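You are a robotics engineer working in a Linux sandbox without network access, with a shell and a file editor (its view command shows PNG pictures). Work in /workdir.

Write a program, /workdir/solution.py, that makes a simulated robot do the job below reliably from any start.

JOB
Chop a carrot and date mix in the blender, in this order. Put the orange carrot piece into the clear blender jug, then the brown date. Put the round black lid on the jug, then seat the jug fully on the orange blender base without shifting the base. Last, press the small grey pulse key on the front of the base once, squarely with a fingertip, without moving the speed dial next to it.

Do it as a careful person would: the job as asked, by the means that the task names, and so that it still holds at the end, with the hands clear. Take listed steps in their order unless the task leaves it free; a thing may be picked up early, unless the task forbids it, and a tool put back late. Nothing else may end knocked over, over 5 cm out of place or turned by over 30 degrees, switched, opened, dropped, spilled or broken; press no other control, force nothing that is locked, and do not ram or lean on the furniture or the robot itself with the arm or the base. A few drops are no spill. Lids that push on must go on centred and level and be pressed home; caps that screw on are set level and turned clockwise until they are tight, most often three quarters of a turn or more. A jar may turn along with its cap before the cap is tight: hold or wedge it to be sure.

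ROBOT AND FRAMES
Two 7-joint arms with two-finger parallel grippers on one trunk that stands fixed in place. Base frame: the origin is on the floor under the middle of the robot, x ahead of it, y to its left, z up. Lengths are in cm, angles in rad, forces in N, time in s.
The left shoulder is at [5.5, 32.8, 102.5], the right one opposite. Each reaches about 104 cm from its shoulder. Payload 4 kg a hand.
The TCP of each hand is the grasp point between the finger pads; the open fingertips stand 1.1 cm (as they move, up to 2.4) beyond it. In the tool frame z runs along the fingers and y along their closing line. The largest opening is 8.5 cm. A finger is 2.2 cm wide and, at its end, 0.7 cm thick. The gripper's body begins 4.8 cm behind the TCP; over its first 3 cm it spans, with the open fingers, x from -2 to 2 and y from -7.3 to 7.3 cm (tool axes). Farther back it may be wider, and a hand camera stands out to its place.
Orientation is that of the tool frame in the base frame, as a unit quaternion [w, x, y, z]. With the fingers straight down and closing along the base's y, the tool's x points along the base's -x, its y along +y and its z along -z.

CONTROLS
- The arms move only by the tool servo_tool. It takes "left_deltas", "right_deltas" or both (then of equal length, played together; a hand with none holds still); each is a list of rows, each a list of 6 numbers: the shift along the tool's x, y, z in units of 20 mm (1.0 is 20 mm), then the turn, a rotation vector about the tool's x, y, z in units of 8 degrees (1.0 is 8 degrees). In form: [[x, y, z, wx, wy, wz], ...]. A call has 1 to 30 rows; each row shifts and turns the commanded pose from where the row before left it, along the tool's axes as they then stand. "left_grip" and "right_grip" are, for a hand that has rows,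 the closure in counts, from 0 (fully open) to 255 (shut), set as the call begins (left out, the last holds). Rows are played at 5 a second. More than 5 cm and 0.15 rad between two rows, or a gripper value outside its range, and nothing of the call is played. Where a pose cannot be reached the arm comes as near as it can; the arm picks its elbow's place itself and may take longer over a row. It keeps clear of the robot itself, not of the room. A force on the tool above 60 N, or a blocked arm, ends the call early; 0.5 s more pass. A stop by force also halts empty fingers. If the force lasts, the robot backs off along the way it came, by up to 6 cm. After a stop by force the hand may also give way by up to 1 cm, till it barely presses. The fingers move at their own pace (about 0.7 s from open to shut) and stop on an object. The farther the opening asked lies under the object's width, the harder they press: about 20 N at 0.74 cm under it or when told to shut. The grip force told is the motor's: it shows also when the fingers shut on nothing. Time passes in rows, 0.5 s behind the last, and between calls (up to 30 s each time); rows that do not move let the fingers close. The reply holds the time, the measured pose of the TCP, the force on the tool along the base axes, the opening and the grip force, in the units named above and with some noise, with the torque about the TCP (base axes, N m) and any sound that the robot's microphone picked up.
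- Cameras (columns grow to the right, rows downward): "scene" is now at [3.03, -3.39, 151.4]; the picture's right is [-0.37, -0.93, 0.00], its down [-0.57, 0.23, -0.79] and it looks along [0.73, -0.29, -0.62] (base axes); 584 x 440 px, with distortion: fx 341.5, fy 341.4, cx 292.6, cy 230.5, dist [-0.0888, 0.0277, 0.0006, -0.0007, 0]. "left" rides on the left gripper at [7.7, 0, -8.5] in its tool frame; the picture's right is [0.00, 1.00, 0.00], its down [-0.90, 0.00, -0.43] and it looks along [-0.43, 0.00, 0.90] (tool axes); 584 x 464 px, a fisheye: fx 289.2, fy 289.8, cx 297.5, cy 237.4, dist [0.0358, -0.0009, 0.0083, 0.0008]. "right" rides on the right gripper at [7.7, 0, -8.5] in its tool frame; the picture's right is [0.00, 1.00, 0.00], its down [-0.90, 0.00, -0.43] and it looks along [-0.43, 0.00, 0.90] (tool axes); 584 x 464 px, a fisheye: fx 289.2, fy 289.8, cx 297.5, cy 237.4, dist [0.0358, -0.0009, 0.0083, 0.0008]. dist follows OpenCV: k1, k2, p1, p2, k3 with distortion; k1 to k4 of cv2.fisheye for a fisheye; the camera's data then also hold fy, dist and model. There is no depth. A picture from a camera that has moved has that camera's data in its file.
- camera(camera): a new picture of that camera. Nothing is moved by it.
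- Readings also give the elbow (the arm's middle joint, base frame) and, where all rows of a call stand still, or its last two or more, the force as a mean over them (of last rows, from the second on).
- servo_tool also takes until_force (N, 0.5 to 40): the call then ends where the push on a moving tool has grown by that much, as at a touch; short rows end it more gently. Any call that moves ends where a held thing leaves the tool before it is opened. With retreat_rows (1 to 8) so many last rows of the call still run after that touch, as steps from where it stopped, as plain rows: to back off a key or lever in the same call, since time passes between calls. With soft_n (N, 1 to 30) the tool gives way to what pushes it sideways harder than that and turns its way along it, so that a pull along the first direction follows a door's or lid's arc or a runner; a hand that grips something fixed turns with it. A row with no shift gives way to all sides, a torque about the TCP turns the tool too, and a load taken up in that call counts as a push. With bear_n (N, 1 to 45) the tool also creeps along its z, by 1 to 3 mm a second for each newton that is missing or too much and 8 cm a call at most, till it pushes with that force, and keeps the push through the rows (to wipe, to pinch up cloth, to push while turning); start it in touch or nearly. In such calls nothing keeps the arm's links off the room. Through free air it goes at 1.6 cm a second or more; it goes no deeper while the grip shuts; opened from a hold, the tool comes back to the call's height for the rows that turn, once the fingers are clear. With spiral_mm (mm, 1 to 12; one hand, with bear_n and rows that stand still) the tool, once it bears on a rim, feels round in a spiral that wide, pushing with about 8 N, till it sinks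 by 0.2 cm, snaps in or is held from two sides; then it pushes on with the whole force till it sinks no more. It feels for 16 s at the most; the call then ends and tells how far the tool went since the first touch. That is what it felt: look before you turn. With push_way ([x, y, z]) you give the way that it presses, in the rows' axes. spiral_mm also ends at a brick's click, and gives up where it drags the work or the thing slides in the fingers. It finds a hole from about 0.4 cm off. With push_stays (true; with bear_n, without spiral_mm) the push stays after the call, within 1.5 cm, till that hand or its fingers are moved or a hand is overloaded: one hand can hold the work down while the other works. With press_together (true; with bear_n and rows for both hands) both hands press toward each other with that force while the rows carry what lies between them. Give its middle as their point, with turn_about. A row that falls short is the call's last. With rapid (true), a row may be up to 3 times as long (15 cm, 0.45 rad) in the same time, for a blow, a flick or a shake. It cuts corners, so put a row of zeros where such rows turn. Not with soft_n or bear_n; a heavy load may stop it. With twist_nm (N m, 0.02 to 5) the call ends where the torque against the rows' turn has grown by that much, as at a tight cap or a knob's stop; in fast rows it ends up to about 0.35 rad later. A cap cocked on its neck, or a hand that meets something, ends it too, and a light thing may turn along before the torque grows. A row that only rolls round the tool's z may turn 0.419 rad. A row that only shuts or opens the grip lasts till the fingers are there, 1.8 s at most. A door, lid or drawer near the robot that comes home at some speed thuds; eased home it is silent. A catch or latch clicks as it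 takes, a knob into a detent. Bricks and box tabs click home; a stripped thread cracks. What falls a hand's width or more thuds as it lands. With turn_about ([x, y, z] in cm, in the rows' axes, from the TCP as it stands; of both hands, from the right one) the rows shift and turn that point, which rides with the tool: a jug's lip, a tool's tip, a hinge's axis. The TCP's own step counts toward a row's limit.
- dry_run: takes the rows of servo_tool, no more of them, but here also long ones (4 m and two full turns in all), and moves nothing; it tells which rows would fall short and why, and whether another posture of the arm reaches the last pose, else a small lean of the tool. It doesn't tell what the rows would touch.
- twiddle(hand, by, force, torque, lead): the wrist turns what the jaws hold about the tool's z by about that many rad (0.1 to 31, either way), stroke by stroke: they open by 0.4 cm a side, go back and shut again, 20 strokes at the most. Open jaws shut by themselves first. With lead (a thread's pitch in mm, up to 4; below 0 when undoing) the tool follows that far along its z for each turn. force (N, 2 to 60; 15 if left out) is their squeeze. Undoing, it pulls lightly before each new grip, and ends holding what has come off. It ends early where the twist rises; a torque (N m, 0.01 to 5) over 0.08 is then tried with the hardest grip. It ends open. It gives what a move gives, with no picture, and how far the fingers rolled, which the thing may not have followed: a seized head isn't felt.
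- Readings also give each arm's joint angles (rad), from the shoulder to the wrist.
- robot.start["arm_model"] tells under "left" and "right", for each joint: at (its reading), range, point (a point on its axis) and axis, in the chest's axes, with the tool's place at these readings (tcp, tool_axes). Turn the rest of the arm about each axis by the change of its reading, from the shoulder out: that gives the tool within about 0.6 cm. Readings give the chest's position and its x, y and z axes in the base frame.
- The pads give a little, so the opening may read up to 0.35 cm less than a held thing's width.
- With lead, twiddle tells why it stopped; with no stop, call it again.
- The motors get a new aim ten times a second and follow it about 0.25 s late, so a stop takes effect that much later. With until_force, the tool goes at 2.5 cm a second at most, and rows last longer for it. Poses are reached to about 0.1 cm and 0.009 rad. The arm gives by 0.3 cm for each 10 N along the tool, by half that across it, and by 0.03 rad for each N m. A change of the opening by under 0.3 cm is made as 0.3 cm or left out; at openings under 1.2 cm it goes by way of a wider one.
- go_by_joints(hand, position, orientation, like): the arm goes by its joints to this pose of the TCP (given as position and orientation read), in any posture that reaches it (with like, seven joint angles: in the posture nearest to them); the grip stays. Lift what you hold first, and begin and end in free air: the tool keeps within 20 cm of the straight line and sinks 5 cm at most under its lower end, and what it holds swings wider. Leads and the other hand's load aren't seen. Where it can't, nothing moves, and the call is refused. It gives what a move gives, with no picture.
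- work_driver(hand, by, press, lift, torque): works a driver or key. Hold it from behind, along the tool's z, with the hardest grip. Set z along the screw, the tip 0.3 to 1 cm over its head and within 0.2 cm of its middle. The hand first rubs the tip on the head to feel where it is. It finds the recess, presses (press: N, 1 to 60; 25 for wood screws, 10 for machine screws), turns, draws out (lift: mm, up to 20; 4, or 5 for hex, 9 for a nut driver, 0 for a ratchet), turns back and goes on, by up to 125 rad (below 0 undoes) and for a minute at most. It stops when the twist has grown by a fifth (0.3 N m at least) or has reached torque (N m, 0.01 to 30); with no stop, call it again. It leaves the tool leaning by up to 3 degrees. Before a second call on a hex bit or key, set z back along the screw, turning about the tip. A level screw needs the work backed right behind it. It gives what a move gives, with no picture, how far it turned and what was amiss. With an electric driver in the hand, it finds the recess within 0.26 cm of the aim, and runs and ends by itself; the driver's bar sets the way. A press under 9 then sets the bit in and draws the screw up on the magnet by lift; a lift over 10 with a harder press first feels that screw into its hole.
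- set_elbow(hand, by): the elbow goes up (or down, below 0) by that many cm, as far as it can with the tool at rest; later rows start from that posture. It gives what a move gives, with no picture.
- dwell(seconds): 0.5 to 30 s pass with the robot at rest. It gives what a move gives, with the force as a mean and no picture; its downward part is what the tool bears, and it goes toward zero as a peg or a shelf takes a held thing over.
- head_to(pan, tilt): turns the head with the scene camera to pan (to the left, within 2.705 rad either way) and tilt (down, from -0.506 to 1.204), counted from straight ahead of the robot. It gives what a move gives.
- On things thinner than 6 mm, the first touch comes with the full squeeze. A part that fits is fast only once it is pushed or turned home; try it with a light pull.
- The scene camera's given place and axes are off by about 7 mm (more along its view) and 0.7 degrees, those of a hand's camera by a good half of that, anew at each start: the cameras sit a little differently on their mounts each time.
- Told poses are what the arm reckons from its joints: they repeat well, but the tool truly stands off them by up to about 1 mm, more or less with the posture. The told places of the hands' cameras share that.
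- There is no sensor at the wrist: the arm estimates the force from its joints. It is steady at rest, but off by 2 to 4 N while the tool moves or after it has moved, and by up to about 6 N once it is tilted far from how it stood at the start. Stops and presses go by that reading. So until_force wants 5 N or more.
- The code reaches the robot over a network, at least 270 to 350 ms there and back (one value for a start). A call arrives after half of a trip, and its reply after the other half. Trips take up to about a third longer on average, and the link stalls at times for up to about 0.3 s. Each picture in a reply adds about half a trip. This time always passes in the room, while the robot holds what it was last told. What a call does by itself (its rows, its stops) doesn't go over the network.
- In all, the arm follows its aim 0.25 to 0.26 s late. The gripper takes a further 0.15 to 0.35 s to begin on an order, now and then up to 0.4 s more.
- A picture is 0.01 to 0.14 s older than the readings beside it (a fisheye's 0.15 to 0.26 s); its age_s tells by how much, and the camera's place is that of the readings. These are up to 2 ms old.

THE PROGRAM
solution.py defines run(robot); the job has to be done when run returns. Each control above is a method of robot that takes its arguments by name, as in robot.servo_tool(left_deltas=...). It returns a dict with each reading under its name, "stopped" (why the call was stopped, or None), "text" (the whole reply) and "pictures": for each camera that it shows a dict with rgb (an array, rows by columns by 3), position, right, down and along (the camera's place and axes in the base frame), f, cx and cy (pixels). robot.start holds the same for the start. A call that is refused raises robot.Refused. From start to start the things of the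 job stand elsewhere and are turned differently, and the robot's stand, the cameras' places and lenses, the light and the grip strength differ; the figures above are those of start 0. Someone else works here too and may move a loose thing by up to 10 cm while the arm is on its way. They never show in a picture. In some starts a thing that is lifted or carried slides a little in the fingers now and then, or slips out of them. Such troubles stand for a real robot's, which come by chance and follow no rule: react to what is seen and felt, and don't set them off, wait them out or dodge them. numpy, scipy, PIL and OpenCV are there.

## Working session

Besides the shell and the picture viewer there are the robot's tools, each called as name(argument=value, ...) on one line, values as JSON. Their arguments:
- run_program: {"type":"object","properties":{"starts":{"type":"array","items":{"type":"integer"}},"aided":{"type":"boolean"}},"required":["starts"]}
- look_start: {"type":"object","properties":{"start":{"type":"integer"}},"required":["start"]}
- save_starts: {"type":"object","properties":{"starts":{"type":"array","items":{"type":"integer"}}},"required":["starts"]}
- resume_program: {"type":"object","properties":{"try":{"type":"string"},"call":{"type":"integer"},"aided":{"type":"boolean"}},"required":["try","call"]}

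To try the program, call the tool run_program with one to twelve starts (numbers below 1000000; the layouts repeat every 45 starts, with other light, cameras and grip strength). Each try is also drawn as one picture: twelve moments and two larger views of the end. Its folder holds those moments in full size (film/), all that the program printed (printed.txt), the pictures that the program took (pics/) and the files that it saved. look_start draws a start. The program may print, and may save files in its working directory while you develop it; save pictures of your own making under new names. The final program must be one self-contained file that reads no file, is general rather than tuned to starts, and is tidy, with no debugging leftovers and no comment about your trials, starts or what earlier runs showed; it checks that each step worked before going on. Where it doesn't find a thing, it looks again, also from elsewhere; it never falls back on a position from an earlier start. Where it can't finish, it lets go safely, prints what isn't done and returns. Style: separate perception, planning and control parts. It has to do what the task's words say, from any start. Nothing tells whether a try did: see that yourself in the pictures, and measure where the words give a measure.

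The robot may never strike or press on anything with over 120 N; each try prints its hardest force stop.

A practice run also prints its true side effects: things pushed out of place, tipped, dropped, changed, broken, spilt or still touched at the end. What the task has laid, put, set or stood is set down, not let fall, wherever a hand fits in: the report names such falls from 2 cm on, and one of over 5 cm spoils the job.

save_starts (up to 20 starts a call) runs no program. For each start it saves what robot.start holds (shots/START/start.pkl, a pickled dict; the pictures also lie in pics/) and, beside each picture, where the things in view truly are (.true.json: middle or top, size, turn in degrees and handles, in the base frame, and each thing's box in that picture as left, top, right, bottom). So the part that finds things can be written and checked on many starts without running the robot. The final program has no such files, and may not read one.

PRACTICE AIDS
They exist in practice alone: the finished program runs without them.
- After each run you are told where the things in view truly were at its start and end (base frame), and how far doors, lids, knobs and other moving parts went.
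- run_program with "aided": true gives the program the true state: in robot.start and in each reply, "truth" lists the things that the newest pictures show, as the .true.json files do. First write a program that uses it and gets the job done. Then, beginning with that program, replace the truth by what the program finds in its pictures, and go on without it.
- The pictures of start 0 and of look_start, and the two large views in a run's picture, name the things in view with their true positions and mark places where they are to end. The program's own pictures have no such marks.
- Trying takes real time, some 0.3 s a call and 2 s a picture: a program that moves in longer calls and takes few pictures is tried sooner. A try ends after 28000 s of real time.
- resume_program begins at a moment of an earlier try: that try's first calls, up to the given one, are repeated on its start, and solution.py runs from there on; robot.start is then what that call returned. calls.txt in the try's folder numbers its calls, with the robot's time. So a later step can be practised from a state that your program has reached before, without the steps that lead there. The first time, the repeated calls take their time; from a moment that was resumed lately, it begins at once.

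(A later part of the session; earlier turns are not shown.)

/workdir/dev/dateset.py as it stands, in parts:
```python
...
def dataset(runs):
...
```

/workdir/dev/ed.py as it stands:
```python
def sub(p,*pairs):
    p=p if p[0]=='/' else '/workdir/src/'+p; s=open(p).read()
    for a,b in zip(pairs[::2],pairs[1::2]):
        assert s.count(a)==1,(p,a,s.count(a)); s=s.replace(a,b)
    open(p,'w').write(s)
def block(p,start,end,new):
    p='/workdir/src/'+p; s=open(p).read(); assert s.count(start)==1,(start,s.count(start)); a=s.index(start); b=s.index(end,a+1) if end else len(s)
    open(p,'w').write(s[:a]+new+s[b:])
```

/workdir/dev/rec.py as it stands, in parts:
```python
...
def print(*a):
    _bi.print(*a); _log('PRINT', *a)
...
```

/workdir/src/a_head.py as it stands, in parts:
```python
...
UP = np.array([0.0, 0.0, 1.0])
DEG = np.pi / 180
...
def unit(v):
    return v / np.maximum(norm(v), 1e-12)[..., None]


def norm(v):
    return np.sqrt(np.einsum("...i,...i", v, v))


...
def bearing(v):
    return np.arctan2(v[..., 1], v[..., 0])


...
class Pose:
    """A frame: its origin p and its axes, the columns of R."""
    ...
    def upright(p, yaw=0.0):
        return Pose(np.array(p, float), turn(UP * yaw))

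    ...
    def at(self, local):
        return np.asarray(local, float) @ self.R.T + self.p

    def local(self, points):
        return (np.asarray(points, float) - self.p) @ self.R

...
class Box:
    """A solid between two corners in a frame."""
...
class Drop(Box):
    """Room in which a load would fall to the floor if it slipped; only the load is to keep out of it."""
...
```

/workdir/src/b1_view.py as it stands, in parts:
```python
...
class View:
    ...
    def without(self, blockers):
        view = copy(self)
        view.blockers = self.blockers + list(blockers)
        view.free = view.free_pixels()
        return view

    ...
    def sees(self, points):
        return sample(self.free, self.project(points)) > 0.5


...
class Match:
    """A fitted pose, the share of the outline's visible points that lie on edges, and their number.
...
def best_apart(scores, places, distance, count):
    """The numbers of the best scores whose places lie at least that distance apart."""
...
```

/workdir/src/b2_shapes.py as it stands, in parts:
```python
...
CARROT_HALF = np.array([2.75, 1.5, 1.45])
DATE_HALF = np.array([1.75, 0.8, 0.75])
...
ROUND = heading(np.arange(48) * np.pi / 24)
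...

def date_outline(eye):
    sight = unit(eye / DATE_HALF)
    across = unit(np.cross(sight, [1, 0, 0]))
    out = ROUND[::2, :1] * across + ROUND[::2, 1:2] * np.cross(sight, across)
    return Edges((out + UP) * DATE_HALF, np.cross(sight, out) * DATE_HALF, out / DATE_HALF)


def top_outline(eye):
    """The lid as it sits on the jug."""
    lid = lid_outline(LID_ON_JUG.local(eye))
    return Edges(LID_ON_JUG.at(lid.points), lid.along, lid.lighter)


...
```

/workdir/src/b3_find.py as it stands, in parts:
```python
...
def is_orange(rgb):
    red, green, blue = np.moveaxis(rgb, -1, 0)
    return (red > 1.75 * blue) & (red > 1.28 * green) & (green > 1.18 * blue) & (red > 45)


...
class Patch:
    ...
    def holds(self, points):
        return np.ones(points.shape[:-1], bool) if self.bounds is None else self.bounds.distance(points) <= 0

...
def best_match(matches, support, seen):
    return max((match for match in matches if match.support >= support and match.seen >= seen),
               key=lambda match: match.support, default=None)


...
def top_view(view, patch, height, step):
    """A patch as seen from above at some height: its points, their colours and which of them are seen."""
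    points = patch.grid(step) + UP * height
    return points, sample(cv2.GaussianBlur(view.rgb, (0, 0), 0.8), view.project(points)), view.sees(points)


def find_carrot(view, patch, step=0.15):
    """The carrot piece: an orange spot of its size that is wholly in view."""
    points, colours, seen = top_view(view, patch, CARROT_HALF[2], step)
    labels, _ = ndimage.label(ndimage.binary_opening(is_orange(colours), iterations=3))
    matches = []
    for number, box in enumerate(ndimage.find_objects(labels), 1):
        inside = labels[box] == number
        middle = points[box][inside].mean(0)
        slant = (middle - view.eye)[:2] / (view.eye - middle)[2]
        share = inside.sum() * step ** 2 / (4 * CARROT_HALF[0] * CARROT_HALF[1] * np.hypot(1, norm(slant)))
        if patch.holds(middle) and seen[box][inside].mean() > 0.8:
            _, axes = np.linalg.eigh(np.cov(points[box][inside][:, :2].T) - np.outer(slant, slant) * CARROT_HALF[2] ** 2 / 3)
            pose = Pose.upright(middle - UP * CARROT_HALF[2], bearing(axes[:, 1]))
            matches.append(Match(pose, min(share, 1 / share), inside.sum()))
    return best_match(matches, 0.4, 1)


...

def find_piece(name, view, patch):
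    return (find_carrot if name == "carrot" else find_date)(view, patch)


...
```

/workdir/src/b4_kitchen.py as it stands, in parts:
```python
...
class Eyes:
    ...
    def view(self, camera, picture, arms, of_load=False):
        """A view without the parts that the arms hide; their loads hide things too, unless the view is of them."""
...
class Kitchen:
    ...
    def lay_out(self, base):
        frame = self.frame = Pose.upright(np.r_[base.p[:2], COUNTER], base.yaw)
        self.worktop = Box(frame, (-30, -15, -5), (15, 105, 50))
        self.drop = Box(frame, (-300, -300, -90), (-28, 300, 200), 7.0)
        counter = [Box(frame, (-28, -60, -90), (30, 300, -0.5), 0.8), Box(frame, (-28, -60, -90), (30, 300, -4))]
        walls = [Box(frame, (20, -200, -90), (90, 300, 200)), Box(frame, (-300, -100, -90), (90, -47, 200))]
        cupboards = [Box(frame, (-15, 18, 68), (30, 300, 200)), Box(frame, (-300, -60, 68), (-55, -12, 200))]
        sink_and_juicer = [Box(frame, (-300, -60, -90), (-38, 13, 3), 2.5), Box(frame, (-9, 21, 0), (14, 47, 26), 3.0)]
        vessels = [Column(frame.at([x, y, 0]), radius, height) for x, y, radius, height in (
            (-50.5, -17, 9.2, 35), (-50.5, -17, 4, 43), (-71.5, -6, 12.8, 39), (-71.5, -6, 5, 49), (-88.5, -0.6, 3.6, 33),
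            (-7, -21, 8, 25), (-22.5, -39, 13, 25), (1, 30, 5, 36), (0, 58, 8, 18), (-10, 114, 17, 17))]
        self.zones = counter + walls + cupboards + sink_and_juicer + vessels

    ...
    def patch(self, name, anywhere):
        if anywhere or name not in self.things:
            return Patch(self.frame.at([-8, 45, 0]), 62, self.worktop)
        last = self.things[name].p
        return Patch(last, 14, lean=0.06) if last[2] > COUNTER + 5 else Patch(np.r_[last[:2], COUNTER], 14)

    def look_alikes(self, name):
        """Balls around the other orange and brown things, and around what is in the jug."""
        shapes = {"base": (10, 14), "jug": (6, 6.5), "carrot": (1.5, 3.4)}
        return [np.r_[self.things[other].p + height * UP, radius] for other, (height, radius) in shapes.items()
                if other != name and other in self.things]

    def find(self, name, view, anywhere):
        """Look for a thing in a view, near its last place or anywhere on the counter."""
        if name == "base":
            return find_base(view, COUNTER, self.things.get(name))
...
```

```bash
cd /workdir/dev && ls && cat t9.py dateset.py lib.py rec.py ed.py build.sh
```

```text
arm0.py
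base.py
build.sh
c_plan_old.py
cam.py
ctl0.py
dateset.py
e1.py
e2.py
e3.py
e4.py
e5.py
e6.py
e7.py
e8.py
ed.py
feas.py
grip.pkl
learn_grip.py
learn_shape.py
lg.sh
lib.py
mk.sh
mock.py
mock_more.py
o0.txt
o1.txt
rec.py
room0.py
sheet.py
slide.py
t1.py
t2.py
t3.py
t4.py
t5.py
t6.py
t7.py
t8.py
t9.py
truth.py
from dateset import *
def cands(view, patch, A,B,step=0.2):
    points, colours, seen = top_view(view, patch, DATE_HALF[2], step)
    red, green, blue = cv2.split(cv2.GaussianBlur(colours, (0, 0), 0.2 / step) + 1)
    shade = green + blue
    shifts = np.round(ROUND[::3, :2] * 2.8 / step).astype(int)
    redness=2*red/shade
    tone=A*np.log(redness)-np.log(shade)
    ring = np.sort([np.roll(shade, shift, (0, 1)) for shift in shifts], 0)
    brown=np.clip((redness - 1.06) / 0.1, 0, 1)
    darkness = (1 - shade / ring[2:6].mean(0)) * brown * seen * patch.holds(points)
    out=[]
    P=points.reshape(-1,3)
    for i in best_apart(np.where(darkness > 0.25, darkness, 0).ravel(), P, 3.0, 5):
        d=norm(points-P[i]); rg=(d>2.5)&(d<3.5)
        level=B*tone[d<1].max()+(1-B)*np.median(tone[rg])
        labels,_=ndimage.label((tone>level)&(redness>1.06))
        if not labels.flat[i]: continue
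        inside=labels==labels.flat[i]; pts=points[inside]
        if len(pts)<8: continue
        middle=pts.mean(0); slant=(middle-view.eye)[:2]/(view.eye-middle)[2]
        ev,ax=np.linalg.eigh(np.cov(pts[:,:2].T)-np.outer(slant,slant)*.15)
        out.append(dict(dark=darkness.flat[i],tone=np.median(tone[inside])-np.median(tone[rg]),d2=1-np.median(shade[inside])/np.median(shade[rg]),red=np.median(redness[inside]),size=2*np.sqrt(np.maximum(ev,0)),p=middle,yaw=bearing(ax[:,1]),area=len(pts)*step**2,seen=seen[inside].mean()))
    return out
if __name__=='__main__':
  R=[]; A,B=map(float,sys.argv[1:3])
  for n,v,D,K in dataset([17,18,19]):
    v=v.without(K.look_alikes('date')); C=cands(v,K.patch('date',True),A,B); vis=D is not None and v.sees(D.p+.7*UP)
    hit=False
    for c in C:
        c['n']=n; c['range']=norm(c['p']-v.eye); c['true']=D is not None and norm((c['p']-D.p)[:2])<1.5+c['range']/30; c['loc']=K.frame.local(c['p'])[:2]
        if c['true']: hit=True; c['err']=D.local(c['p'])[:2]; c['dy']=((c['yaw']-D.yaw)/DEG+90)%180-90
        R.append(c)
    if vis and not hit: print('miss',n,int(norm(D.p-v.eye)),end='; ')
  f=lambda c:'%s r%d dark %.2f %.2f tone %.2f red %.2f size %s loc %s'%(c['n'],c['range'],c['dark'],c['d2'],c['tone'],c['red'],c['size'],c['loc'].round())
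  T=[c for c in R if c['true']]; F=[c for c in R if not c['true'] and 1.1<c['size'][1]<2.2 and c['size'][0]<1.5]
  print(); print(len(T),len(F))
  for k in ('dark','d2','tone','red','area'): print(k,np.percentile([c[k] for c in T],[0,3,10,50,90,100]),np.percentile([c[k] for c in F],[0,10,50,90,97,100]))
  print(np.percentile([c['size'] for c in T],[0,3,10,50,90,97,100],axis=0).T, np.percentile([abs(c['dy']) for c in T],[50,90,97]))
  for c in T:
    if c['range']<25 and (abs(c['dy'])>8 or c['tone']<.8): print(f(c),c['err'],round(c['dy']))
  for c in sorted(F,key=lambda c:-c['tone'])[:6]: print('F',f(c))
from lib import *
def dataset(runs):

    for k in STARTS:
        S=st(k); T=truth(k)
        if 'date' not in T: continue
        o,th=roomframe(T); K=Kitchen(); F=Pose.upright(o+UP*84.9,th); K.lay_out(F); K.things={'base':F,'jug':F@Pose.upright([-19,21,0]),'carrot':F@Pose.upright([-21.3,67.6,0])}
        for c,p in S['pictures'].items():
            ch=[Chain(S,h).balls(np.array(S[h+'_joint angles']),hand_balls(8.5)) for h in SIDES]
            v=View(p,told_camera(p),white_of(p),np.vstack([np.column_stack([a[0],b]) for a,b in ch])); yield (f's{k}{c[0]}',v,TP_(T,'date'),K)
    for d in runs:
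        for f in glob.glob('/workdir/runs/%03d_*'%d):
            k=f.split('start')[1]
            for i,s in enumerate(rec(d,k)):
                if s.frame is None or 'date' not in s.allT: continue
                D=s.true('date'); yield (f'{d}:{k}:{i}{s.cam[0]}',s.view,D if 'date' in s.loose and abs(D.p[2]-84.9)<1 else None,s.kitchen)

import glob,pickle,json,sys,os
for _f in sorted(glob.glob('/workdir/src/*.py')): exec(compile(open(_f).read(),_f,'exec'))
from sheet import sheet,gam
from truth import truth,roomframe
np.set_printoptions(precision=2,suppress=True,linewidth=170)
def st(k): return pickle.load(open(f'/workdir/shots/{k}/start.pkl','rb'))
STARTS=list(range(45))+[45,47,71,90,116]
def tp(state,h):
    w,x,y,z=state[h+'_orientation']; return Pose(np.array(state[h+'_position'],float),Rotation.from_quat([x,y,z,w]).as_matrix())
def u8(v,g=.6): return gam(np.clip(v.rgb,0,255),g).copy()
def draw(v,items,k=2,crop=None,g=.6,size=None):
    """items: (outline,pose[,colour])"""
    P=[]
    for it in items:
        e=it[0](it[1].local(v.eye)); p,n,s=e.pictured(v,it[1]); P.append((p[s],it[2] if len(it)>2 else (0,255,0)))
    im=u8(v,g); o=np.zeros(2)
    if crop is not None:
        if np.isscalar(crop):
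            a=np.vstack([p for p,_ in P]) if sum(len(p) for p,_ in P) else np.array([[0,0],[580,460]]); c=(a.min(0)+a.max(0))/2; r=(a.max(0)-a.min(0)).max()/2+crop; crop=(c[0]-r,c[1]-r,c[0]+r,c[1]+r)
        o=np.array(crop[:2],float); wh=np.array(crop[2:])-o
    else: wh=np.array(im.shape[1::-1])
    if size: k=size/wh.max()
    im=cv2.warpAffine(im,np.array([[k,0,-k*o[0]],[0,k,-k*o[1]]],float),tuple(np.round(wh*k).astype(int)),flags=cv2.INTER_CUBIC)
    for p,c in P:
        for u in (p-o)*k: cv2.circle(im,(int(u[0]*16),int(u[1]*16)),16,c,-1,cv2.LINE_AA,4)
    return im
ERR0={'right':Pose(np.array([-.11,-.035,-.4]),turn(np.array([-.5,.1,-.33])/100)),'left':Pose(np.array([.46,.48,.28]),turn(np.array([-.38,.15,.46])/100)),'scene':Pose(np.zeros(3))}
def shots(r): return pickle.load(open(glob.glob(f'/workdir/runs/{r}_*')[0]+'/shots.pkl','rb'))
def view0(s): return View(s['pic'],told_camera(s['pic'])@ERR0[s['cam']])
def circ(r,h,n=60):
    a=np.arange(n)*2*np.pi/n; E=Edges(heading(a)*r+UP*h,heading(a+np.pi/2),heading(a)); return lambda eye:E
def TP_(T,name):
    t=T[name]; c=np.array(t['centre'] if 'centre' in t else t['top'],float); y=t['yaw']*DEG
    if name=='blender jar': y+=np.pi/2; return Pose.upright(c-2.3*heading(y)-UP*12.55,y)
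    if name=='blender drive': return Pose.upright(c-UP*16.6,y+np.pi/2)
    return Pose.upright(c-UP*{'blender lid':2.6,'carrot piece':1.4,'date':.9}[name],y)

class Shot:
    def __init__(s,d):
        s.__dict__.update(d); P=lambda x: None if x is None else Pose(*x)
        s.things={k:P(v) for k,v in d['things'].items()}; s.tools={k:P(v) for k,v in d['tools'].items()}; s.frame=P(d['frame']); s.camera=P(d['camera'])
    @property
    def picture(s): return dict(s.pic,rgb=cv2.imdecode(s.pic['rgb'],1))
    @property
    def view(s): return View(s.picture,s.camera,s.white,s.blockers)
    @property
    def kitchen(s):
        K=Kitchen(); s.frame and K.lay_out(s.frame); K.things=dict(s.things); K.lidded=s.lidded; return K
    def true(s,n):
        T=s.allT
        if n=='jug' and 'blender beater' in s.T: return Pose.upright(np.array(T['blender beater']['centre'])-3.1*UP,(T['blender jar']['yaw']+90)*DEG)
        return TP_(T,{'base':'blender drive','jug':'blender jar','lid':'blender lid','carrot':'carrot piece','date':'date'}[n])
def rec(r): return [Shot(d) for d in shots('%03d'%int(r))]
def rec(r,k=None):
    return [Shot(d) for d in pickle.load(open(glob.glob('/workdir/runs/%03d_start%s'%(int(r),'*' if k is None else k))[0]+'/shots.pkl','rb'))]


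# ---------------- dev recorder
import pickle as _pk, time as _tm, builtins as _bi, io as _io
np.set_printoptions(precision=2, suppress=True, linewidth=200)
_run = run
class _R: pass
_S = _R(); _S.T = {}; _S.fresh = {}; _S.shots = []; _S.t = 0; _S.step = ''; _S.cook = None; _S.log = open('log.txt', 'w')
def _log(*a):
    _bi.print('%5.0f' % _S.t, *a, file=_S.log, flush=True)
def print(*a):
    _bi.print(*a); _log('PRINT', *a)
def _loc(p):
    F = _S.cook and _S.cook.kitchen.frame
    return np.round(F.local(p) if F else np.array(p), 1)
def _true(name, T):
    n = {'base': 'blender drive', 'jug': 'blender jar', 'lid': 'blender lid', 'carrot': 'carrot piece', 'date': 'date'}[name]
    if n not in T: return None
    t = T[n]; c = np.array(t['centre'] if 'centre' in t else t['top'], float); y = t['yaw'] * DEG
    if name == 'jug':
        y += np.pi / 2
        if 'blender beater' in T: return np.array(T['blender beater']['centre']), UP * 3.1, y, t['tilt']
        return c, np.array([2.3, 0, 12.55]), y, t['tilt']
    if name == 'base': return c, UP * 16.6, y + np.pi / 2, 0
    return c, UP * {'lid': 2.6, 'carrot': 1.4, 'date': .9}[name], y + {'lid': 0, 'carrot': 79, 'date': -4}[name] * DEG, t['tilt']
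def _err(name, m, T):
    if m is None: return 'none'
    s = 's%.2f n%d%s' % (m.support, m.seen, '' if m.whole else ' nohandle'); t = _true(name, T)
    if t is None: return s + ' at %s yaw %d tilt %.1f' % (_loc(m.pose.p), m.pose.yaw / DEG, m.pose.tilt / DEG)
    dy = wrap(m.pose.yaw - t[2]) / DEG
    if name in PIECES: dy = (dy + 90) % 180 - 90
    return s + ' err %s' % (m.pose.at(t[1]) - t[0]) + (' %.0fdeg' % dy if name != 'lid' else '') + (' tilt %.1f/%d' % (m.pose.tilt / DEG, t[3]) if m.pose.tilt > 1e-4 else '')
class _Proxy:
    def __init__(s, r): s.r = r; s.start = r.start; s.Refused = r.Refused; s.note(r.start)
    def note(s, rep):
        _S.t = rep.get('time', _S.t)
        if rep.get('truth') is not None and rep.get('pictures'):
            _S.fresh = {t['name']: t for t in rep['truth']}; _S.T.update(_S.fresh)
    def __getattr__(s, name):
        def f(**a):
            try: rep = getattr(s.r, name)(**a)
            except s.Refused as e: _log('REFUSED', name, str(e)[:200], np.array(a.get('like', []))); raise
            s.note(rep)
            h = a.get('hand') or ('left' if 'left_deltas' in a else 'right' if 'right_deltas' in a else None)
            if h:
                extra = [l[:130] for l in rep['text'].split('\n') if not l.startswith(('left_', 'right_', 'chest', 'head', 'time', 'left joints', 'right joints'))]
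                what = 'JOINTS err %.2f q %s' % (np.abs(np.array(rep[h + '_joint angles']) - a['like']).max(), np.array(a['like'])) if 'like' in a else 'servo %d %s' % (len(a.get(h + '_deltas', [])), ' '.join('%s=%s' % (k[-5:], v) for k, v in a.items() if 'deltas' not in k))
                _log('  ', h[0].upper(), what, _loc(rep[h + '_position']), 'F', np.array(rep[h + '_ft_force']), 'w', rep[h + '_gripper_width'], *(['!!'] + extra if extra else []))
            return rep
        return f
_v = Eyes.view
def _view(self, camera, picture, arms, *a):
    v = _v(self, camera, picture, arms, *a); v.number = len(_S.shots); v.T = _S.fresh; v.name = camera; K = _S.cook.kitchen
    P = lambda p: None if p is None else (p.p, p.R)
    pic = dict(picture); pic['rgb'] = cv2.imencode('.png', picture['rgb'])[1]
    _S.shots.append(dict(cam=camera, pic=pic, camera=P(v.camera), white=np.median(self.whites[camera], 0), blockers=np.array(v.blockers), T=_S.fresh, allT=dict(_S.T), step=_S.step, t=_S.t,
        things={k: P(p) for k, p in K.things.items()}, frame=P(K.frame), lidded=K.lidded, loose=list(K.loose), tools={a.side: P(a.pose) for a in arms}, w={a.side: a.opening for a in arms},
        loads={a.side: a.load and (a.load.name, P(a.load.grip)) for a in arms}))
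    _log('PIC', v.number, camera, 'eye', _loc(v.eye))
    return v
Eyes.view = _view
_f = Kitchen.find
def _find(self, name, view, *a, **k):
    m = _f(self, name, view, *a, **k)
    t = _true(name, view.T)
    if m is not None or (t is not None and view.sees(t[0])): _log('      see', view.number, view.name[0], name, _err(name, m, view.T))
    return m
Kitchen.find = _find
def _wrap(fn, name):
    def g(view, *a, **k):
        m = fn(view, *a, **k); _log('      HELD', view.number, fn.__name__, _err(name, m, view.T)); return m
    return g
find_held_lid = _wrap(find_held_lid, 'lid'); find_hooked_jug = _wrap(find_hooked_jug, 'jug')
_si = sits_in
def sits_in(pose, seat, play):
    ok = _si(pose, seat, play); _log('      SITS', ok, pose.p - seat.p, 'tilt %.1f' % (pose.tilt / DEG), [(n, _S.fresh[n].get('centre', _S.fresh[n].get('top')), _S.fresh[n].get('tilt')) for n in ('blender lid', 'blender jar mouth', 'blender drive') if n in _S.fresh]); return ok
_fj = find_in_jug
def find_in_jug(name, view, jug):
    m = _fj(name, view, jug); _log('      INJUG', view.number, name, _err(name, m, view.T)); return m
_fp = ArmPlanner.first_passable
def _first(self, plans):
    p, r = _fp(self, plans)
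    if p is None: _log('NOPLAN', len(plans)); return p, r
    F = _S.cook.kitchen.frame; R = (F.R.T if F else np.eye(3)) @ p.option.poses[0].R
    _log('plan', 'LR'[int(self.chain.shoulder[1] < 0)], 'cost %.2f (%.2f)' % (p.cost, p.option.cost), 'lead', p.lead and len(p.lead), 'route', r and len(r), 'yaw %d pitch %d' % (bearing(R[:, 2]) / DEG, -np.arcsin(R[2, 2].clip(-1, 1)) / DEG), p.postures[0])
    return p, r
ArmPlanner.first_passable = _first
_a = Cook.attempt
def _att(self, step, tries):
    _S.cook = self; _S.step = getattr(step, '__name__', None) or step.args[0]; _log('=== STEP', _S.step); return _a(self, step, tries)
Cook.attempt = _att
def run(robot):
    t0 = _tm.time()
    try: _run(_Proxy(robot))
    finally:
        _pk.dump(_S.shots, open('shots.pkl', 'wb')); print('t %d real %d cpu %d pics %d' % (_S.t, _tm.time() - t0, _tm.process_time(), len(_S.shots)))
def sub(p,*pairs):
    p=p if p[0]=='/' else '/workdir/src/'+p; s=open(p).read()
    for a,b in zip(pairs[::2],pairs[1::2]):
        assert s.count(a)==1,(p,a,s.count(a)); s=s.replace(a,b)
    open(p,'w').write(s)
def block(p,start,end,new):
    p='/workdir/src/'+p; s=open(p).read(); assert s.count(start)==1,(start,s.count(start)); a=s.index(start); b=s.index(end,a+1) if end else len(s)
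    open(p,'w').write(s[:a]+new+s[b:])
cd /workdir; if [ "$1" = final ]; then cat src/*.py > solution.py; else cat src/*.py dev/rec.py $1 > solution.py; fi; python -c "import ast;ast.parse(open('/workdir/solution.py').read())"; wc -l solution.py
```

```bash
cd /workdir/dev && cat mock.py mock_more.py; ls ../runs; df -h /workdir | tail -1; du -sh ../runs
```

```text
"""Kinematic mock: python mock.py start [start...]; perfect perception. env MOVE=name: displace that thing."""
import sys,time
sys.path.insert(0,'/workdir/dev')
import lib
from lib import *
NAMES={'base':'blender drive','jug':'blender jar','lid':'blender lid','carrot':'carrot piece','date':'date'}
V=int(os.environ.get('V',0))
class Mock:
    class Refused(Exception): pass
    def __init__(s,k,rng):
        s.start=st(k%45); T=truth(k%45); o,th=roomframe(T); s.F=F=Pose.upright(o+UP*84.9,th)
        s.T={'base':F,'jug':F@Pose.upright([-19,21,0],-135*DEG),'carrot':F@Pose.upright([-21.3,67.6,0],80*DEG),'lid':Pose.upright(TP_(T,'blender lid').p),'date':TP_(T,'date')}
        for n in os.environ.get('MOVE','').split():
            for _ in range(1000):
                P=s.T[n].shifted(heading(rng.uniform(0,7))*rng.uniform(5,10)); l=F.local(P.p); r={'jug':7.5,'lid':8,'base':11}.get(n,2.5)
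                K=Kitchen(); K.lay_out(F); K.things={m:v for m,v in s.T.items() if m!=n}
                if l[0]>-27+r*.6 and min(o.distance(P.p+6*UP*(n!='x')*.3) for o in K.zones[2:]+[x for _,x in K.solids()])>r: break
            s.T[n]=P if n=='lid' else P.turned(UP*rng.uniform(-.35,.35),P.p); print(' moved',n,l[:2],round((s.T[n].yaw-F.yaw)/DEG))
        s.ch={h:Chain(s.start,h) for h in SIDES}; s.q={h:np.array(s.start[h+'_joint angles']) for h in SIDES}; s.w={h:8.5 for h in SIDES}
        s.K=Kitchen(); s.K.lay_out(F); s.gap=(99,''); s.n={'servo':0,'joints':0,'pics':0}; s.t=0; s.step=''; s.q0=dict(s.q); s.held=None
    def check(s,h,q):
        if np.abs(q-s.q0[h]).max()<.05: return
        c,r=s.ch[h].balls(q,hand_balls(s.w[h]))
        for i,z in enumerate(s.K.zones[2:]):
            g=(z.distance(c)-r).min()
            if g<s.gap[0]: s.gap=(round(float(g),1),h,i,s.step)
    def reply(s,text=''):
        r={'stopped':None,'text':text}
        for h in SIDES:
            P=s.ch[h].pose(s.q[h]); r.update({h+'_position':P.p,h+'_orientation':np.roll(Rotation.from_matrix(P.R).as_quat(),1),h+'_joint angles':s.q[h],h+'_gripper_width':s.w[h],h+'_ft_force':np.zeros(3)})
        return r
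    def servo_tool(s,**a):
        h='left' if 'left_deltas' in a else 'right'; P=s.ch[h].pose(s.q[h]); s.n['servo']+=1; assert len(a[h+'_deltas'])<=30
        if h+'_grip' in a:
            s.w[h]=8.5*(1-a[h+'_grip']/255)
            if s.w[h]==0:
                for n,w in(('carrot',2.8),('date',1.8),('lid',5.7)):
                    if n in s.cook.kitchen.loose and norm(s.T[n].p+UP*(5 if n=='lid' else 2)-P.p)<2.8: s.w[h]=w
                if norm(s.T['jug'].at([10.6,0,17])-P.p)<2: s.w[h]=1.5
        for r in a[h+'_deltas']:
            r=np.array(r); assert norm(r[:3])*2<5 and norm(r[3:])*8*DEG<.15
            P=P@Pose(r[:3]*2,turn(r[3:]*8*DEG)); s.q[h]=s.ch[h].reach(s.q[h][None],P.p[None],P.R[None],5)[0][0]; s.check(h,s.q[h]); s.t+=.2
        s.t+=.9
        k=s.T['base'].local(P.at([0,0,2.45]))-KEY_FACE
        return s.reply('heard: click' if .25<k[0]<1 and norm(k[1:])<1 else '')
    def dwell(s,**a): return s.reply()
    def go_by_joints(s,hand,position,orientation,like):
        q=np.array(like); s.n['joints']+=1; s.t+=np.abs(q-s.q[hand]).max()/.35+1
        for t in np.linspace(0,1,20): s.check(hand,s.q[hand]+t*(q-s.q[hand]))
        s.q[hand]=q; return s.reply()
    def head_to(s,**a): return s.reply()
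    def camera(s,camera): s.n['pics']+=1; return {'pictures':{camera:None}}
class FV:
    def __init__(s,c,arms):
        s.c=c; s.first=False
        if c=='scene': s.eye=np.array([3,0,151.])
        else: P=[a for a in arms if a.side==c][0].pose; s.eye=P.at([7.7,0,-8.5]); s.ax=P.R@[-.43,0,.9]
def view(self,c,pic,arms): v=FV(c,arms); v.first=pic is not None; return v
Eyes.view=view
def find(self,name,v,anywhere):
    if v.first and os.environ.get('BLIND'): return None
    if name!='base' and self.frame is None: return None
    P=M.T[name]
    if v.c=='scene': return Match(P.shifted(RANDOM.normal(0,.6,3)*[1,1,0]),1,100)
    return Match(P,1,100) if unit(P.p+UP*{'jug':12,'base':10}.get(name,0)-v.eye)@v.ax>.55 else None
Kitchen.find=find
_e=Kitchen.expect
def expect(self,name,pose): _e(self,name,pose); M.T[name]=self.things[name]
Kitchen.expect=expect
lib.find_held_lid=lib.find_hooked_jug=lambda v,g,*a: Match(g,1,100)
exec(open('/workdir/dev/mock_more.py').read())
_fp=ArmPlanner.first_passable
def fp(self,plans):
    p,r=_fp(self,plans)
    if p is not None:
        M.worst[M.step]=max(M.worst.get(M.step,0),round(float(p.cost),1)); R=M.F.R.T@p.option.poses[0].R
        if V: print('  ',M.step,'LR'[int(self.chain.shoulder[1]<0)],'cost %.2f (%.2f)'%(p.cost,p.option.cost),'lead',p.lead and len(p.lead),'route',r and len(r),M.F.local(p.option.poses[0].p).round(),'yaw %d pitch %d'%(bearing(R[:,2])/DEG,-np.arcsin(R[2,2].clip(-1,1))/DEG),p.postures[0],'%.0fs'%(time.process_time()-t0))
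    elif V: print('   no plan',len(plans))
    return p,r
ArmPlanner.first_passable=fp
_a=Cook.attempt
def att(self,step,tries):
    M.cook=self; M.step=getattr(step,'__name__',None) or step.args[0]; _a(self,step,tries); M.arms+=self.machine.arms[0].side[0]
Cook.attempt=att
for k in map(int,sys.argv[1:]):
    M=Mock(k,np.random.default_rng(k)); M.worst={}; M.arms=''; t0=time.process_time(); print(k,round(M.F.yaw/DEG),end=' ')
    run(M); print('    ',M.arms,M.n,'t %d cpu %d'%(M.t,time.process_time()-t0),'gap',M.gap,list(M.worst.values()),flush=True)
FV.fisheye=False
def view(self,c,pic,arms,*a): v=FV(c,arms); v.first=pic is not None; return v
Eyes.view=view
Mock.camera=lambda s,camera:(s.n.__setitem__('pics',s.n['pics']+1),{'pictures':{camera:None},'text':''})[1]
lib.find_in_jug=lambda *a: True
lib.find_lid_on_jug=lambda v,jug:(M.T['jug'],M.T['jug']@LID_ON_JUG)
lib.find_jug_on_base=lambda v,jug,base:(base,jug)
_st=Mock.servo_tool
def st2(s,**a):
    r=_st(s,**a)
    if a.get('until_force')==12: r['stopped']='changed by as much as was asked'
    return r
Mock.servo_tool=st2
002_start1
005_start0
006_start0
007_start0
008_start0
009_start0
010_start0
011_start0
012_start0
013_start0
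014_start0
015_start0
016_start0
017_start1
018_start1
018_start2
019_start0
019_start1
019_start2
019_start26
/dev/vda        252G  2.0G   80G   3% /
420M	../runs
```

```bash
cd /workdir && grep -v "^ *[0-9]* *see" runs/019_start26/log.txt | cut -c1-170 | head -130
```

```text
    0 === STEP survey
    0 PIC 0 scene eye [ -1.4  -8.4 151.7]
    0 PIC 1 right eye [ 42.2 -33.4 121.4]
    0 PIC 2 left eye [ 29.9  33.3 121.4]
    5 === STEP carrot
   10    R servo 7 _grip=46 [-25.8  70.5  28.1] F [0. 0. 0.] w 7.04
   10 plan R cost 0.13 (0.00) lead 1 route None yaw -102 pitch 90 [ 0.52  0.55  0.97  1.64 -0.48  1.2  -1.94]
   12    R servo 7  [-22.3  68.3  10.5] F [1.  0.4 0.8] w 7.04
   12 PIC 3 right eye [-24.   60.9  18.9]
   17    R servo 17 force=8.0 [-22.2  68.4   2.5] F [0.4 0.5 1.8] w 7.04
   20    R servo 7 _grip=255 [-22.2  68.5   2.6] F [0.5 0.5 2.1] w 2.79
   22    R servo 5  [-22.2  68.4   8.5] F [ 0.9  0.4 -0.9] w 2.79
   22 NOPLAN 0
   22 plan R cost 0.81 (0.05) lead 3 route None yaw -19 pitch 75 [-0.24  0.32  1.43  1.35 -0.46  1.52 -2.59]
   34    R servo 30  [-21.1  50.5  32.4] F [ 0.6  0.1 -1.1] w 2.79
   40    R servo 22  [-18.9  21.2  32.6] F [ 0.2  0.8 -0.7] w 2.75
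   40 PIC 4 right eye [-27.9  24.5  38.6]
   40 NOPLAN 0
   40 plan R cost 0.12 (0.05) lead 1 route None yaw -19 pitch 75 [-0.16  0.28  1.47  1.39 -0.41  1.49 -2.61]
   45    R servo 2  [-19.3  21.2  32.4] F [ 0.2 -1.1  0.1] w 2.75
   45 PIC 5 right eye [-28.2  24.4  38.5]
   51    R servo 23 force=8.0 [-19.2  20.8  21.6] F [0.6 0.7 1. ] w 2.75
   51 PIC 6 right eye [-28.2  24.1  27.7]
   55    R servo 7 _grip=128 [-19.2  20.8  21.6] F [0.6 1.  1.4] w 4.22 !! heard: thud
   58    R servo 9  [-19.3  21.   32.5] F [-0.5 -0.6 -1.4] w 4.22
   58 PIC 7 right eye [-28.3  24.3  38.6]
   58       INJUG 7 carrot none
   58 PIC 8 right eye [-28.3  24.3  38.6]
   58 PIC 9 scene eye [-79.9  55.3  66.8]
   58 === STEP date
   58 plan R cost 1.21 (0.18) lead None route 3 yaw -96 pitch 78 [-0.11  0.74 -0.05  1.09  0.19  1.46  0.79]
   65    R JOINTS err 0.01 q [-0.26  0.03  1.18  1.49 -0.41  1.89 -1.61] [-30.7  34.6  33.8] F [-1.3 -0.7  0.2] w 4.22
   71    R JOINTS err 0.01 q [-0.02  0.61 -0.04  1.38  0.05  1.65  0.07] [-29.1  65.7  11.9] F [1.  0.6 1.5] w 4.22
   74    R JOINTS err 0.02 q [-0.11  0.74 -0.05  1.09  0.19  1.46  0.79] [-11.4  69.3  10.5] F [-0.6 -1.   1.6] w 4.22
   74 plan R cost 0.53 (0.18) lead 3 route None yaw -96 pitch 78 [-0.12  0.74 -0.07  1.09  0.2   1.46  0.78]
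   76    R servo 4  [-11.4  69.3  10.5] F [ 0.  -0.1  0.4] w 4.22
   78    R servo 7 _grip=119 [-11.4  69.3  10.5] F [ 0.  -0.1  0.6] w 4.52
   78 PIC 10 right eye [-10.2  78.5  17.1]
   85    R servo 22 force=8.0 [-11.5  67.5   2.8] F [0.8 0.7 1.1] w 4.52
   88    R servo 7 _grip=255 [-11.5  67.5   2.8] F [0.5 0.6 1.1] w 0.99
   89    R servo 5  [-11.4  67.5   8.7] F [ 0.7  0.  -0.7] w 0.95
   89 NOPLAN 0
   89 plan R cost 2.63 (0.05) lead None route 2 yaw 40 pitch 75 [-1.26  0.26  0.18  1.18 -0.31  1.66  1.4 ]
   98    R JOINTS err 0.01 q [-0.95 -0.38 -0.43  1.92 -0.93  1.54  1.05] [-45.6  72.   34.3] F [-2.3 -1.  -0.6] w 0.92
  101    R JOINTS err 0.00 q [-1.26  0.26  0.18  1.18 -0.31  1.66  1.4 ] [-19.1  20.6  32.5] F [ 1.8  0.2 -0.2] w 0.92
  101 plan R cost 0.05 (0.05) lead 1 route None yaw 40 pitch 75 [-1.26  0.26  0.17  1.18 -0.3   1.66  1.39]
  103    R servo 2  [-19.2  20.7  32.5] F [ 1.4 -0.6  0.6] w 0.92
  103 PIC 11 right eye [-15.2  24.   42.6]
  110    R servo 24 force=8.0 [-19.1  21.1  21.4] F [-0.6 -0.9  1.6] w 0.92
  110 PIC 12 right eye [-15.   24.4  31.5]
  113    R servo 7 _grip=182 [-19.1  21.1  21.4] F [-0.6 -0.9  1.6] w 2.48 !! heard: thud
  116    R servo 9  [-18.9  21.1  32.5] F [-0.2  1.5 -0.5] w 2.48
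  116 PIC 13 right eye [-14.9  24.4  42.6]
  116       INJUG 13 date s0.25 n24 err [0.24 0.23 0.57] 6deg
  116 === STEP put_lid_on
  116 plan R cost 0.16 (0.10) lead 3 route None yaw 40 pitch 69 [-0.98  0.09 -0.03  2.06 -0.39  0.83  1.2 ]
  121    R servo 16  [-20.8  41.4  13.2] F [-0.4  1.2 -0.4] w 2.48
  125    R servo 7 _grip=0 [-20.8  41.4  13.2] F [ 0.2  0.9 -0.1] w 8.47
  125 PIC 14 right eye [-17.3  44.   23.7]
  130    R servo 17 force=8.0 [-18.6  43.    5.8] F [-1.3  1.7  0.7] w 8.47
  133    R servo 7 _grip=255 [-18.6  43.    5.8] F [-1.6  1.6  1.3] w 5.75
  135    R servo 5  [-18.6  43.1  10.8] F [-0.4  0.9 -1. ] w 5.75
  135 NOPLAN 0
  135 plan R cost 0.57 (0.00) lead 3 route None yaw 10 pitch 69 [-0.71 -0.03 -0.23  1.44  0.01  1.38 -0.04]
  142    R servo 28  [-18.4  51.2  35.6] F [-1.  -0.9 -1.2] w 5.75
  142 PIC 15 right eye [-14.2  51.9  46.1]
  149    R servo 21  [-18.8  21.2  35.6] F [-0.2  0.4 -0.6] w 5.75
  149 PIC 16 right eye [-14.6  21.8  46.1]
  149       HELD 16 find_held_lid s0.88 n38 err [ 0.05 -0.03  0.01] tilt 0.1/0
  152    R servo 10  [-18.8  21.2  33.4] F [-0.6  1.3 -0.3] w 5.75
  152 PIC 17 scene eye [-79.5  56.3  66.7]
  152 PIC 18 right eye [-16.4  21.5  44.5]
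  152       HELD 18 find_held_lid s0.89 n38 err [0.06 0.05 0.02] tilt 9.8/10
  161    R servo 30 force=8.0 [-19.   21.2  30.2] F [-1.1  1.4  0.2] w 5.75
  163    R servo 4 force=8.0 [-18.8  21.2  30. ] F [-1.2  0.3 -0.6] w 5.75
  166    R servo 20 force=12.0 [-18.8  21.2  29.6] F [-1.   0.9  0.9] w 5.75 !! stopped in row 12 (right hand): the force on the tool changed by as much as was asked; the
  169    R servo 7 _grip=0 [-18.8  21.2  29.6] F [-0.9  1.   0.7] w 8.53
  171    R servo 7  [-21.5  20.7  37.1] F [ 0.4 -0.3 -0.5] w 8.53
  171 plan R cost 0.13 (0.05) lead 1 route None yaw 10 pitch 34 [-1.47 -0.02  1.06  1.92 -0.83  1.71  2.09]
  174    R servo 8  [-40.8  17.3  31.7] F [0.1 0.3 0.4] w 8.53
  174 PIC 19 right eye [-43.1  16.8  42.8]
  174       SITS True [0.05 0.07 0.12] tilt 0.5 [('blender lid', [22.5, -74.3, 111.3], 0), ('blender jar mouth', [22.4, -74.3, 109.9], None), ('blender drive', [23.0, -10
  174 === STEP seat_jug
  180    R servo 7 _grip=135 [-40.8  17.3  31.7] F [0.2 0.2 0.4] w 4.05
  180 plan R cost 0.66 (0.22) lead 1 route None yaw 44 pitch 54 [-1.38  0.49  0.91  1.41 -0.82  1.87  2.34]
  182    R servo 7  [-29.9  10.1  24.3] F [-0.6  0.9 -0.4] w 4.05
  182 PIC 20 right eye [-28.7  11.   35.6]
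  182 PIC 21 scene eye [-80.   55.4  66.7]
  182 plan R cost 0.39 (0.22) lead 1 route None yaw 45 pitch 54 [-1.41  0.48  0.85  1.4  -0.8   1.85  2.31]
  187    R servo 2  [-30.    9.8  24.5] F [-1.2  1.2 -0.3] w 4.05
  187 PIC 22 right eye [-28.9  10.8  35.8]
  187 plan R cost 0.08 (0.00) lead 1 route None yaw 10 pitch 70 [-0.7  -0.01  0.86  1.49 -0.3   1.48  1.04]
  190    R servo 7  [-26.6  19.6  33.2] F [-1.4  0.5 -1.2] w 4.05
  193    R servo 7 _grip=0 [-26.6  19.6  33.2] F [-1.   0.5 -1.2] w 8.53
  193 PIC 23 right eye [-22.4  20.2  43.7]
  198    R servo 7 _grip=135 [-26.6  19.8  33.2] F [-1.   0.6 -1.2] w 4.01
  198 plan R cost 0.81 (0.22) lead None route 2 yaw 44 pitch 54 [-1.86  0.4   0.13  1.39 -0.58  1.67  2.1 ]
  202    R JOINTS err 0.05 q [-1.82  0.19  0.48  1.33 -0.45  1.68  1.78] [-43.9   4.   32.1] F [ 0.7 -0.2 -0.1] w 4.01
  204    R JOINTS err 0.01 q [-1.86  0.4   0.13  1.39 -0.58  1.67  2.1 ] [-29.8  10.1  24.4] F [-1.9  0.5  0.2] w 4.01
  204 plan R cost 0.22 (0.22) lead 1 route None yaw 44 pitch 54 [-1.85  0.4   0.13  1.39 -0.58  1.67  2.1 ]
  206    R servo 2  [-30.   10.   24.5] F [-1.1  0.3  0.7] w 4.01
  206 PIC 24 right eye [-28.9  11.   35.7]
  206 PRINT Trouble: the jug was not found.
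  206 plan R cost 0.22 (0.22) lead 1 route None yaw 45 pitch 54 [-1.85  0.4   0.14  1.39 -0.58  1.67  2.1 ]
  210    R servo 2  [-30.    9.9  24.4] F [-1.7  0.4 -0.1] w 4.01
  210 PIC 25 right eye [-28.9  10.8  35.7]
  210 PIC 26 scene eye [-80.   55.4  66.8]
  210 plan R cost 0.22 (0.22) lead 1 route None yaw 45 pitch 54 [-1.85  0.4   0.14  1.38 -0.58  1.67  2.1 ]
  215    R servo 2  [-30.    9.8  24.5] F [-0.8  0.5  0.2] w 4.01
  215 PIC 27 right eye [-28.9  10.8  35.8]
  215 plan R cost 0.03 (0.00) lead 1 route None yaw 40 pitch 69 [-1.55  0.24  0.1   1.2  -0.38  1.71  1.6 ]
  218    R servo 5  [-24.8  16.   33.3] F [-1.9  0.9  0. ] w 4.01
  221    R servo 7 _grip=0 [-24.8  15.9  33.3] F [-1.4  0.4 -0.7] w 8.53
  221 PIC 28 right eye [-21.5  18.7  43.8]
  225    R servo 7 _grip=135 [-24.7  16.1  33.3] F [-1.4  0.4 -0.7] w 4.05
  225 plan R cost 0.26 (0.22) lead 1 route None yaw 44 pitch 54 [-1.84  0.4   0.15  1.39 -0.59  1.67  2.1 ]
  227    R servo 5  [-29.9  10.1  24.5] F [-0.1  0.4  0.7] w 4.05
  227 PIC 29 right eye [-28.8  11.   35.7]
  227 PRINT Trouble: the jug was not found.
  227 plan R cost 0.22 (0.22) lead 1 route None yaw 45 pitch 54 [-1.84  0.4   0.15  1.39 -0.59  1.67  2.1 ]
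  231    R servo 2  [-29.9   9.7  24.4] F [-0.2  1.6  0.6] w 4.05
  231 PIC 30 right eye [-28.7  10.7  35.6]
  231 PIC 31 scene eye [-79.9  55.5  66.8]
  231 plan R cost 0.22 (0.22) lead 1 route None yaw 45 pitch 54 [-1.84  0.4   0.15  1.39 -0.59  1.67  2.1 ]
  236    R servo 2  [-30.    9.9  24.5] F [-0.6  0.5 -0.1] w 4.05
  236 PIC 32 right eye [-28.9  10.9  35.7]
  236 plan R cost 0.03 (0.00) lead 1 route None yaw 40 pitch 70 [-1.54  0.24  0.12  1.21 -0.38  1.72  1.6 ]
  238    R servo 5  [-24.8  15.9  33.3] F [0.  0.9 1.3] w 4.05
  242    R servo 7 _grip=0 [-24.9  15.9  33.2] F [0.2 0.3 1.4] w 8.53
  242 PIC 33 right eye [-21.5  18.7  43.7]
```

```bash
cd /workdir/dev && cat > /tmp/e.py <<'EOF'
from ed import *
block('b3_find.py','def find_carrot(','def find_piece(','''def spot_shape(view, points, height, depth):
    """The pose and half sizes of a thing that covers these points of a top view, its depth smeared along the sight."""
    middle = points.mean(0)
    slant = (middle - view.eye)[:2] / (view.eye - middle)[2]
    spreads, axes = np.linalg.eigh(np.cov(points[:, :2].T) - np.outer(slant, slant) * depth ** 2 / 12)
    return Pose.upright(middle - height * UP, bearing(axes[:, 1])), 2 * np.sqrt(np.maximum(spreads[::-1], 0))


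def find_carrot(view, patch, step=0.15):
    """The carrot piece: an orange spot of its size that is wholly in view."""
    length, radius, height = CARROT_HALF
    points, colours, seen = top_view(view, patch, height, step)
    labels, _ = ndimage.label(ndimage.binary_opening(is_orange(colours), iterations=3))
    matches = []
    for number, box in enumerate(ndimage.find_objects(labels), 1):
        inside = labels[box] == number
        pose, _ = spot_shape(view, points[box][inside], height, 2 * height)
        share = inside.sum() * step ** 2 / (4 * length * radius) * unit(view.eye - pose.at(height * UP))[2]
        if patch.holds(pose.p) and seen[box][inside].mean() > 0.8:
            matches.append(Match(pose, min(share, 1 / share), inside.sum()))
    return best_match(matches, 0.4, 1)


def find_date(view, patch, step=0.2):
    """The date: a spot of its size that is darker and browner than all around it."""
    points, colours, seen = top_view(view, patch, DATE_HALF[2], step)
    red, green, blue = cv2.split(cv2.GaussianBlur(colours, (0, 0), 0.2 / step) + 1)
    shade, redness = green + blue, 2 * red / (green + blue)
    tone = np.log(redness ** 3 / shade)
    shifts = np.round(ROUND[::3, :2] * 2.8 / step).astype(int)
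    around = np.sort([np.roll(shade, shift, (0, 1)) for shift in shifts], 0)[2:6].mean(0)
    darkness = (1 - shade / around) * np.clip((redness - 1.06) / 0.1, 0, 1) * seen * patch.holds(points)
    matches = []
    for i in best_apart(darkness.ravel() - 0.25, points.reshape(-1, 3), 3.0, 5):
        distance = norm(points - points.reshape(-1, 3)[i])
        contrast = tone - np.median(tone[np.abs(distance - 3) < 0.5])
        labels, _ = ndimage.label((contrast > 0.6 * contrast[distance < 1].max()) & (redness > 1.06))
        inside = (labels == labels.flat[i]) & (labels > 0)
        if inside.sum() * step ** 2 > 1 and np.median(redness[inside]) < 1.5:
            pose, (length, radius) = spot_shape(view, points[inside], DATE_HALF[2], 1.3)
            if 1.1 < length < 2.3 and radius < 1.5:
                score = np.median(contrast[inside])
                matches.append(Match(pose, score, inside.sum(), sure=score > 0.85))
    return best_match(matches, 0.55, 1)


''')
block('b2_shapes.py','def date_outline(','def top_outline(','')
sub('b4_kitchen.py','self.drop = Box(frame','self.drop = Drop(frame')
block('b4_kitchen.py','    def look_alikes(','    def find(','''    def look_alikes(self, name):
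        """Balls around the other orange and brown things, and around what shows through the jug and its handle."""
        balls = [("base", (0, 0, 10), 14), ("jug", (0, 0, 6), 6.5), ("jug", (9, 0, 13), 3.5), ("jug", (9, 0, 19), 3.5),
                 ("carrot", (0, 0, 1.5), 3.4), ("room", (0, 58, 12), 8)]
        frames = dict(self.things, room=self.frame)
        return [np.r_[frames[other].at(place), radius] for other, place, radius in balls
                if other != name and other in frames]

''')
EOF
python /tmp/e.py 2>&1 || PYTHONPATH=. python /tmp/e.py
cat > t10.py <<'EOF'
from dateset import *
R=[];F=[]
for n,v,D,K in dataset(list(map(int,sys.argv[1:]))):
    m=K.find('date',v,True); vis=D is not None and v.without(K.look_alikes('date')).sees(D.p+.7*UP)
    if m is None:
        if vis: print('miss',n,int(norm(D.p-v.eye)),end='; ')
        elif D is not None and v.sees(D.p+.7*UP): print('masked',n,end='; ')
        continue
    r=norm(m.pose.p-v.eye)
    if D is not None and norm((m.pose.p-D.p)[:2])<1.5+r/30: R.append((r,m.support,*D.local(m.pose.p)[:2],((m.pose.yaw-D.yaw)/DEG+90)%180-90))
    else: F.append((n,int(r),round(float(m.support),2),K.frame.local(m.pose.p)[:2].round().tolist(),'vis' if vis else ''))
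R=np.array(R); print(); print(len(R),np.percentile(R[:,1],[0,3,10,50,100]))
N=R[R[:,0]<25]; print(len(N)); print(np.percentile(N,[0,10,50,90,100],axis=0).T)
print(F)
EOF
OMP_NUM_THREADS=1 python t10.py 17 18 19
```

```text
Traceback (most recent call last):
  File "/tmp/e.py", line 1, in <module>
    from ed import *
ModuleNotFoundError: No module named 'ed'
miss s16r 54; miss s19l 61; miss s20l 56; miss s45r 75; miss 18:2:4l 57; miss 19:2:4l 56; miss 19:2:5l 49; 
190 [0.76 0.84 0.93 1.18 2.  ]
32
[[19.24 19.74 20.18 21.66 23.31]
 [ 0.94  1.11  1.3   1.41  1.47]
 [-0.59 -0.52 -0.29 -0.18  0.06]
 [-0.14 -0.12 -0.01  0.28  0.35]
 [-8.77 -6.06 -1.83  0.62  5.12]]
[('s23l', 48, 0.66, [-23.0, 90.0], ''), ('s26s', 95, 0.6, [-20.0, 90.0], ''), ('s39l', 46, 0.67, [-21.0, 89.0], ''), ('s42s', 96, 0.6, [-21.0, 91.0], ''), ('s43r', 57, 0.96, [-13.0, 10.0], ''), ('s44l', 48, 0.63, [-22.0, 89.0], ''), ('17:1:30l', 49, 1.06, [-24.0, 8.0], ''), ('18:2:3l', 25, 0.65, [-5.0, 77.0], ''), ('18:2:5l', 91, 1.07, [7.0, 95.0], ''), ('18:2:10l', 55, 0.56, [-3.0, 76.0], ''), ('18:2:11l', 88, 1.09, [6.0, 91.0], ''), ('18:2:12s', 90, 0.57, [-21.0, 89.0], ''), ('18:1:7r', 93, 1.12, [7.0, 97.0], ''), ('18:1:8r', 92, 1.11, [6.0, 96.0], ''), ('19:2:3l', 25, 0.64, [-5.0, 77.0], ''), ('19:2:6l', 91, 1.16, [7.0, 95.0], ''), ('19:2:12s', 108, 0.62, [10.0, 75.0], ''), ('19:2:14l', 55, 0.58, [-3.0, 76.0], ''), ('19:2:15l', 88, 1.01, [6.0, 91.0], ''), ('19:2:28s', 90, 0.58, [-22.0, 89.0], ''), ('19:2:34s', 90, 0.58, [-21.0, 89.0], ''), ('19:2:41s', 90, 0.6, [-21.0, 89.0], ''), ('19:0:15r', 58, 0.6, [-18.0, -9.0], ''), ('19:0:20r', 54, 0.58, [-4.0, 75.0], ''), ('19:0:24r', 54, 0.6, [-4.0, 76.0], ''), ('19:0:39s', 89, 0.57, [-23.0, 90.0], ''), ('19:0:57s', 89, 0.56, [-22.0, 89.0], ''), ('19:26:15r', 53, 0.63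, [-3.0, 76.0], ''), ('19:26:16r', 72, 0.55, [-28.0, 76.0], ''), ('19:26:17s', 95, 0.59, [-19.0, 90.0], ''), ('19:26:21s', 95, 0.59, [-20.0, 90.0], ''), ('19:26:22r', 40, 0.55, [-29.0, 31.0], ''), ('19:26:29r', 40, 0.6, [-29.0, 31.0], ''), ('19:26:32r', 40, 0.58, [-29.0, 31.0], ''), ('19:26:35r', 41, 0.62, [-29.0, 31.0], ''), ('19:26:37r', 40, 0.57, [-29.0, 31.0], '')]
```

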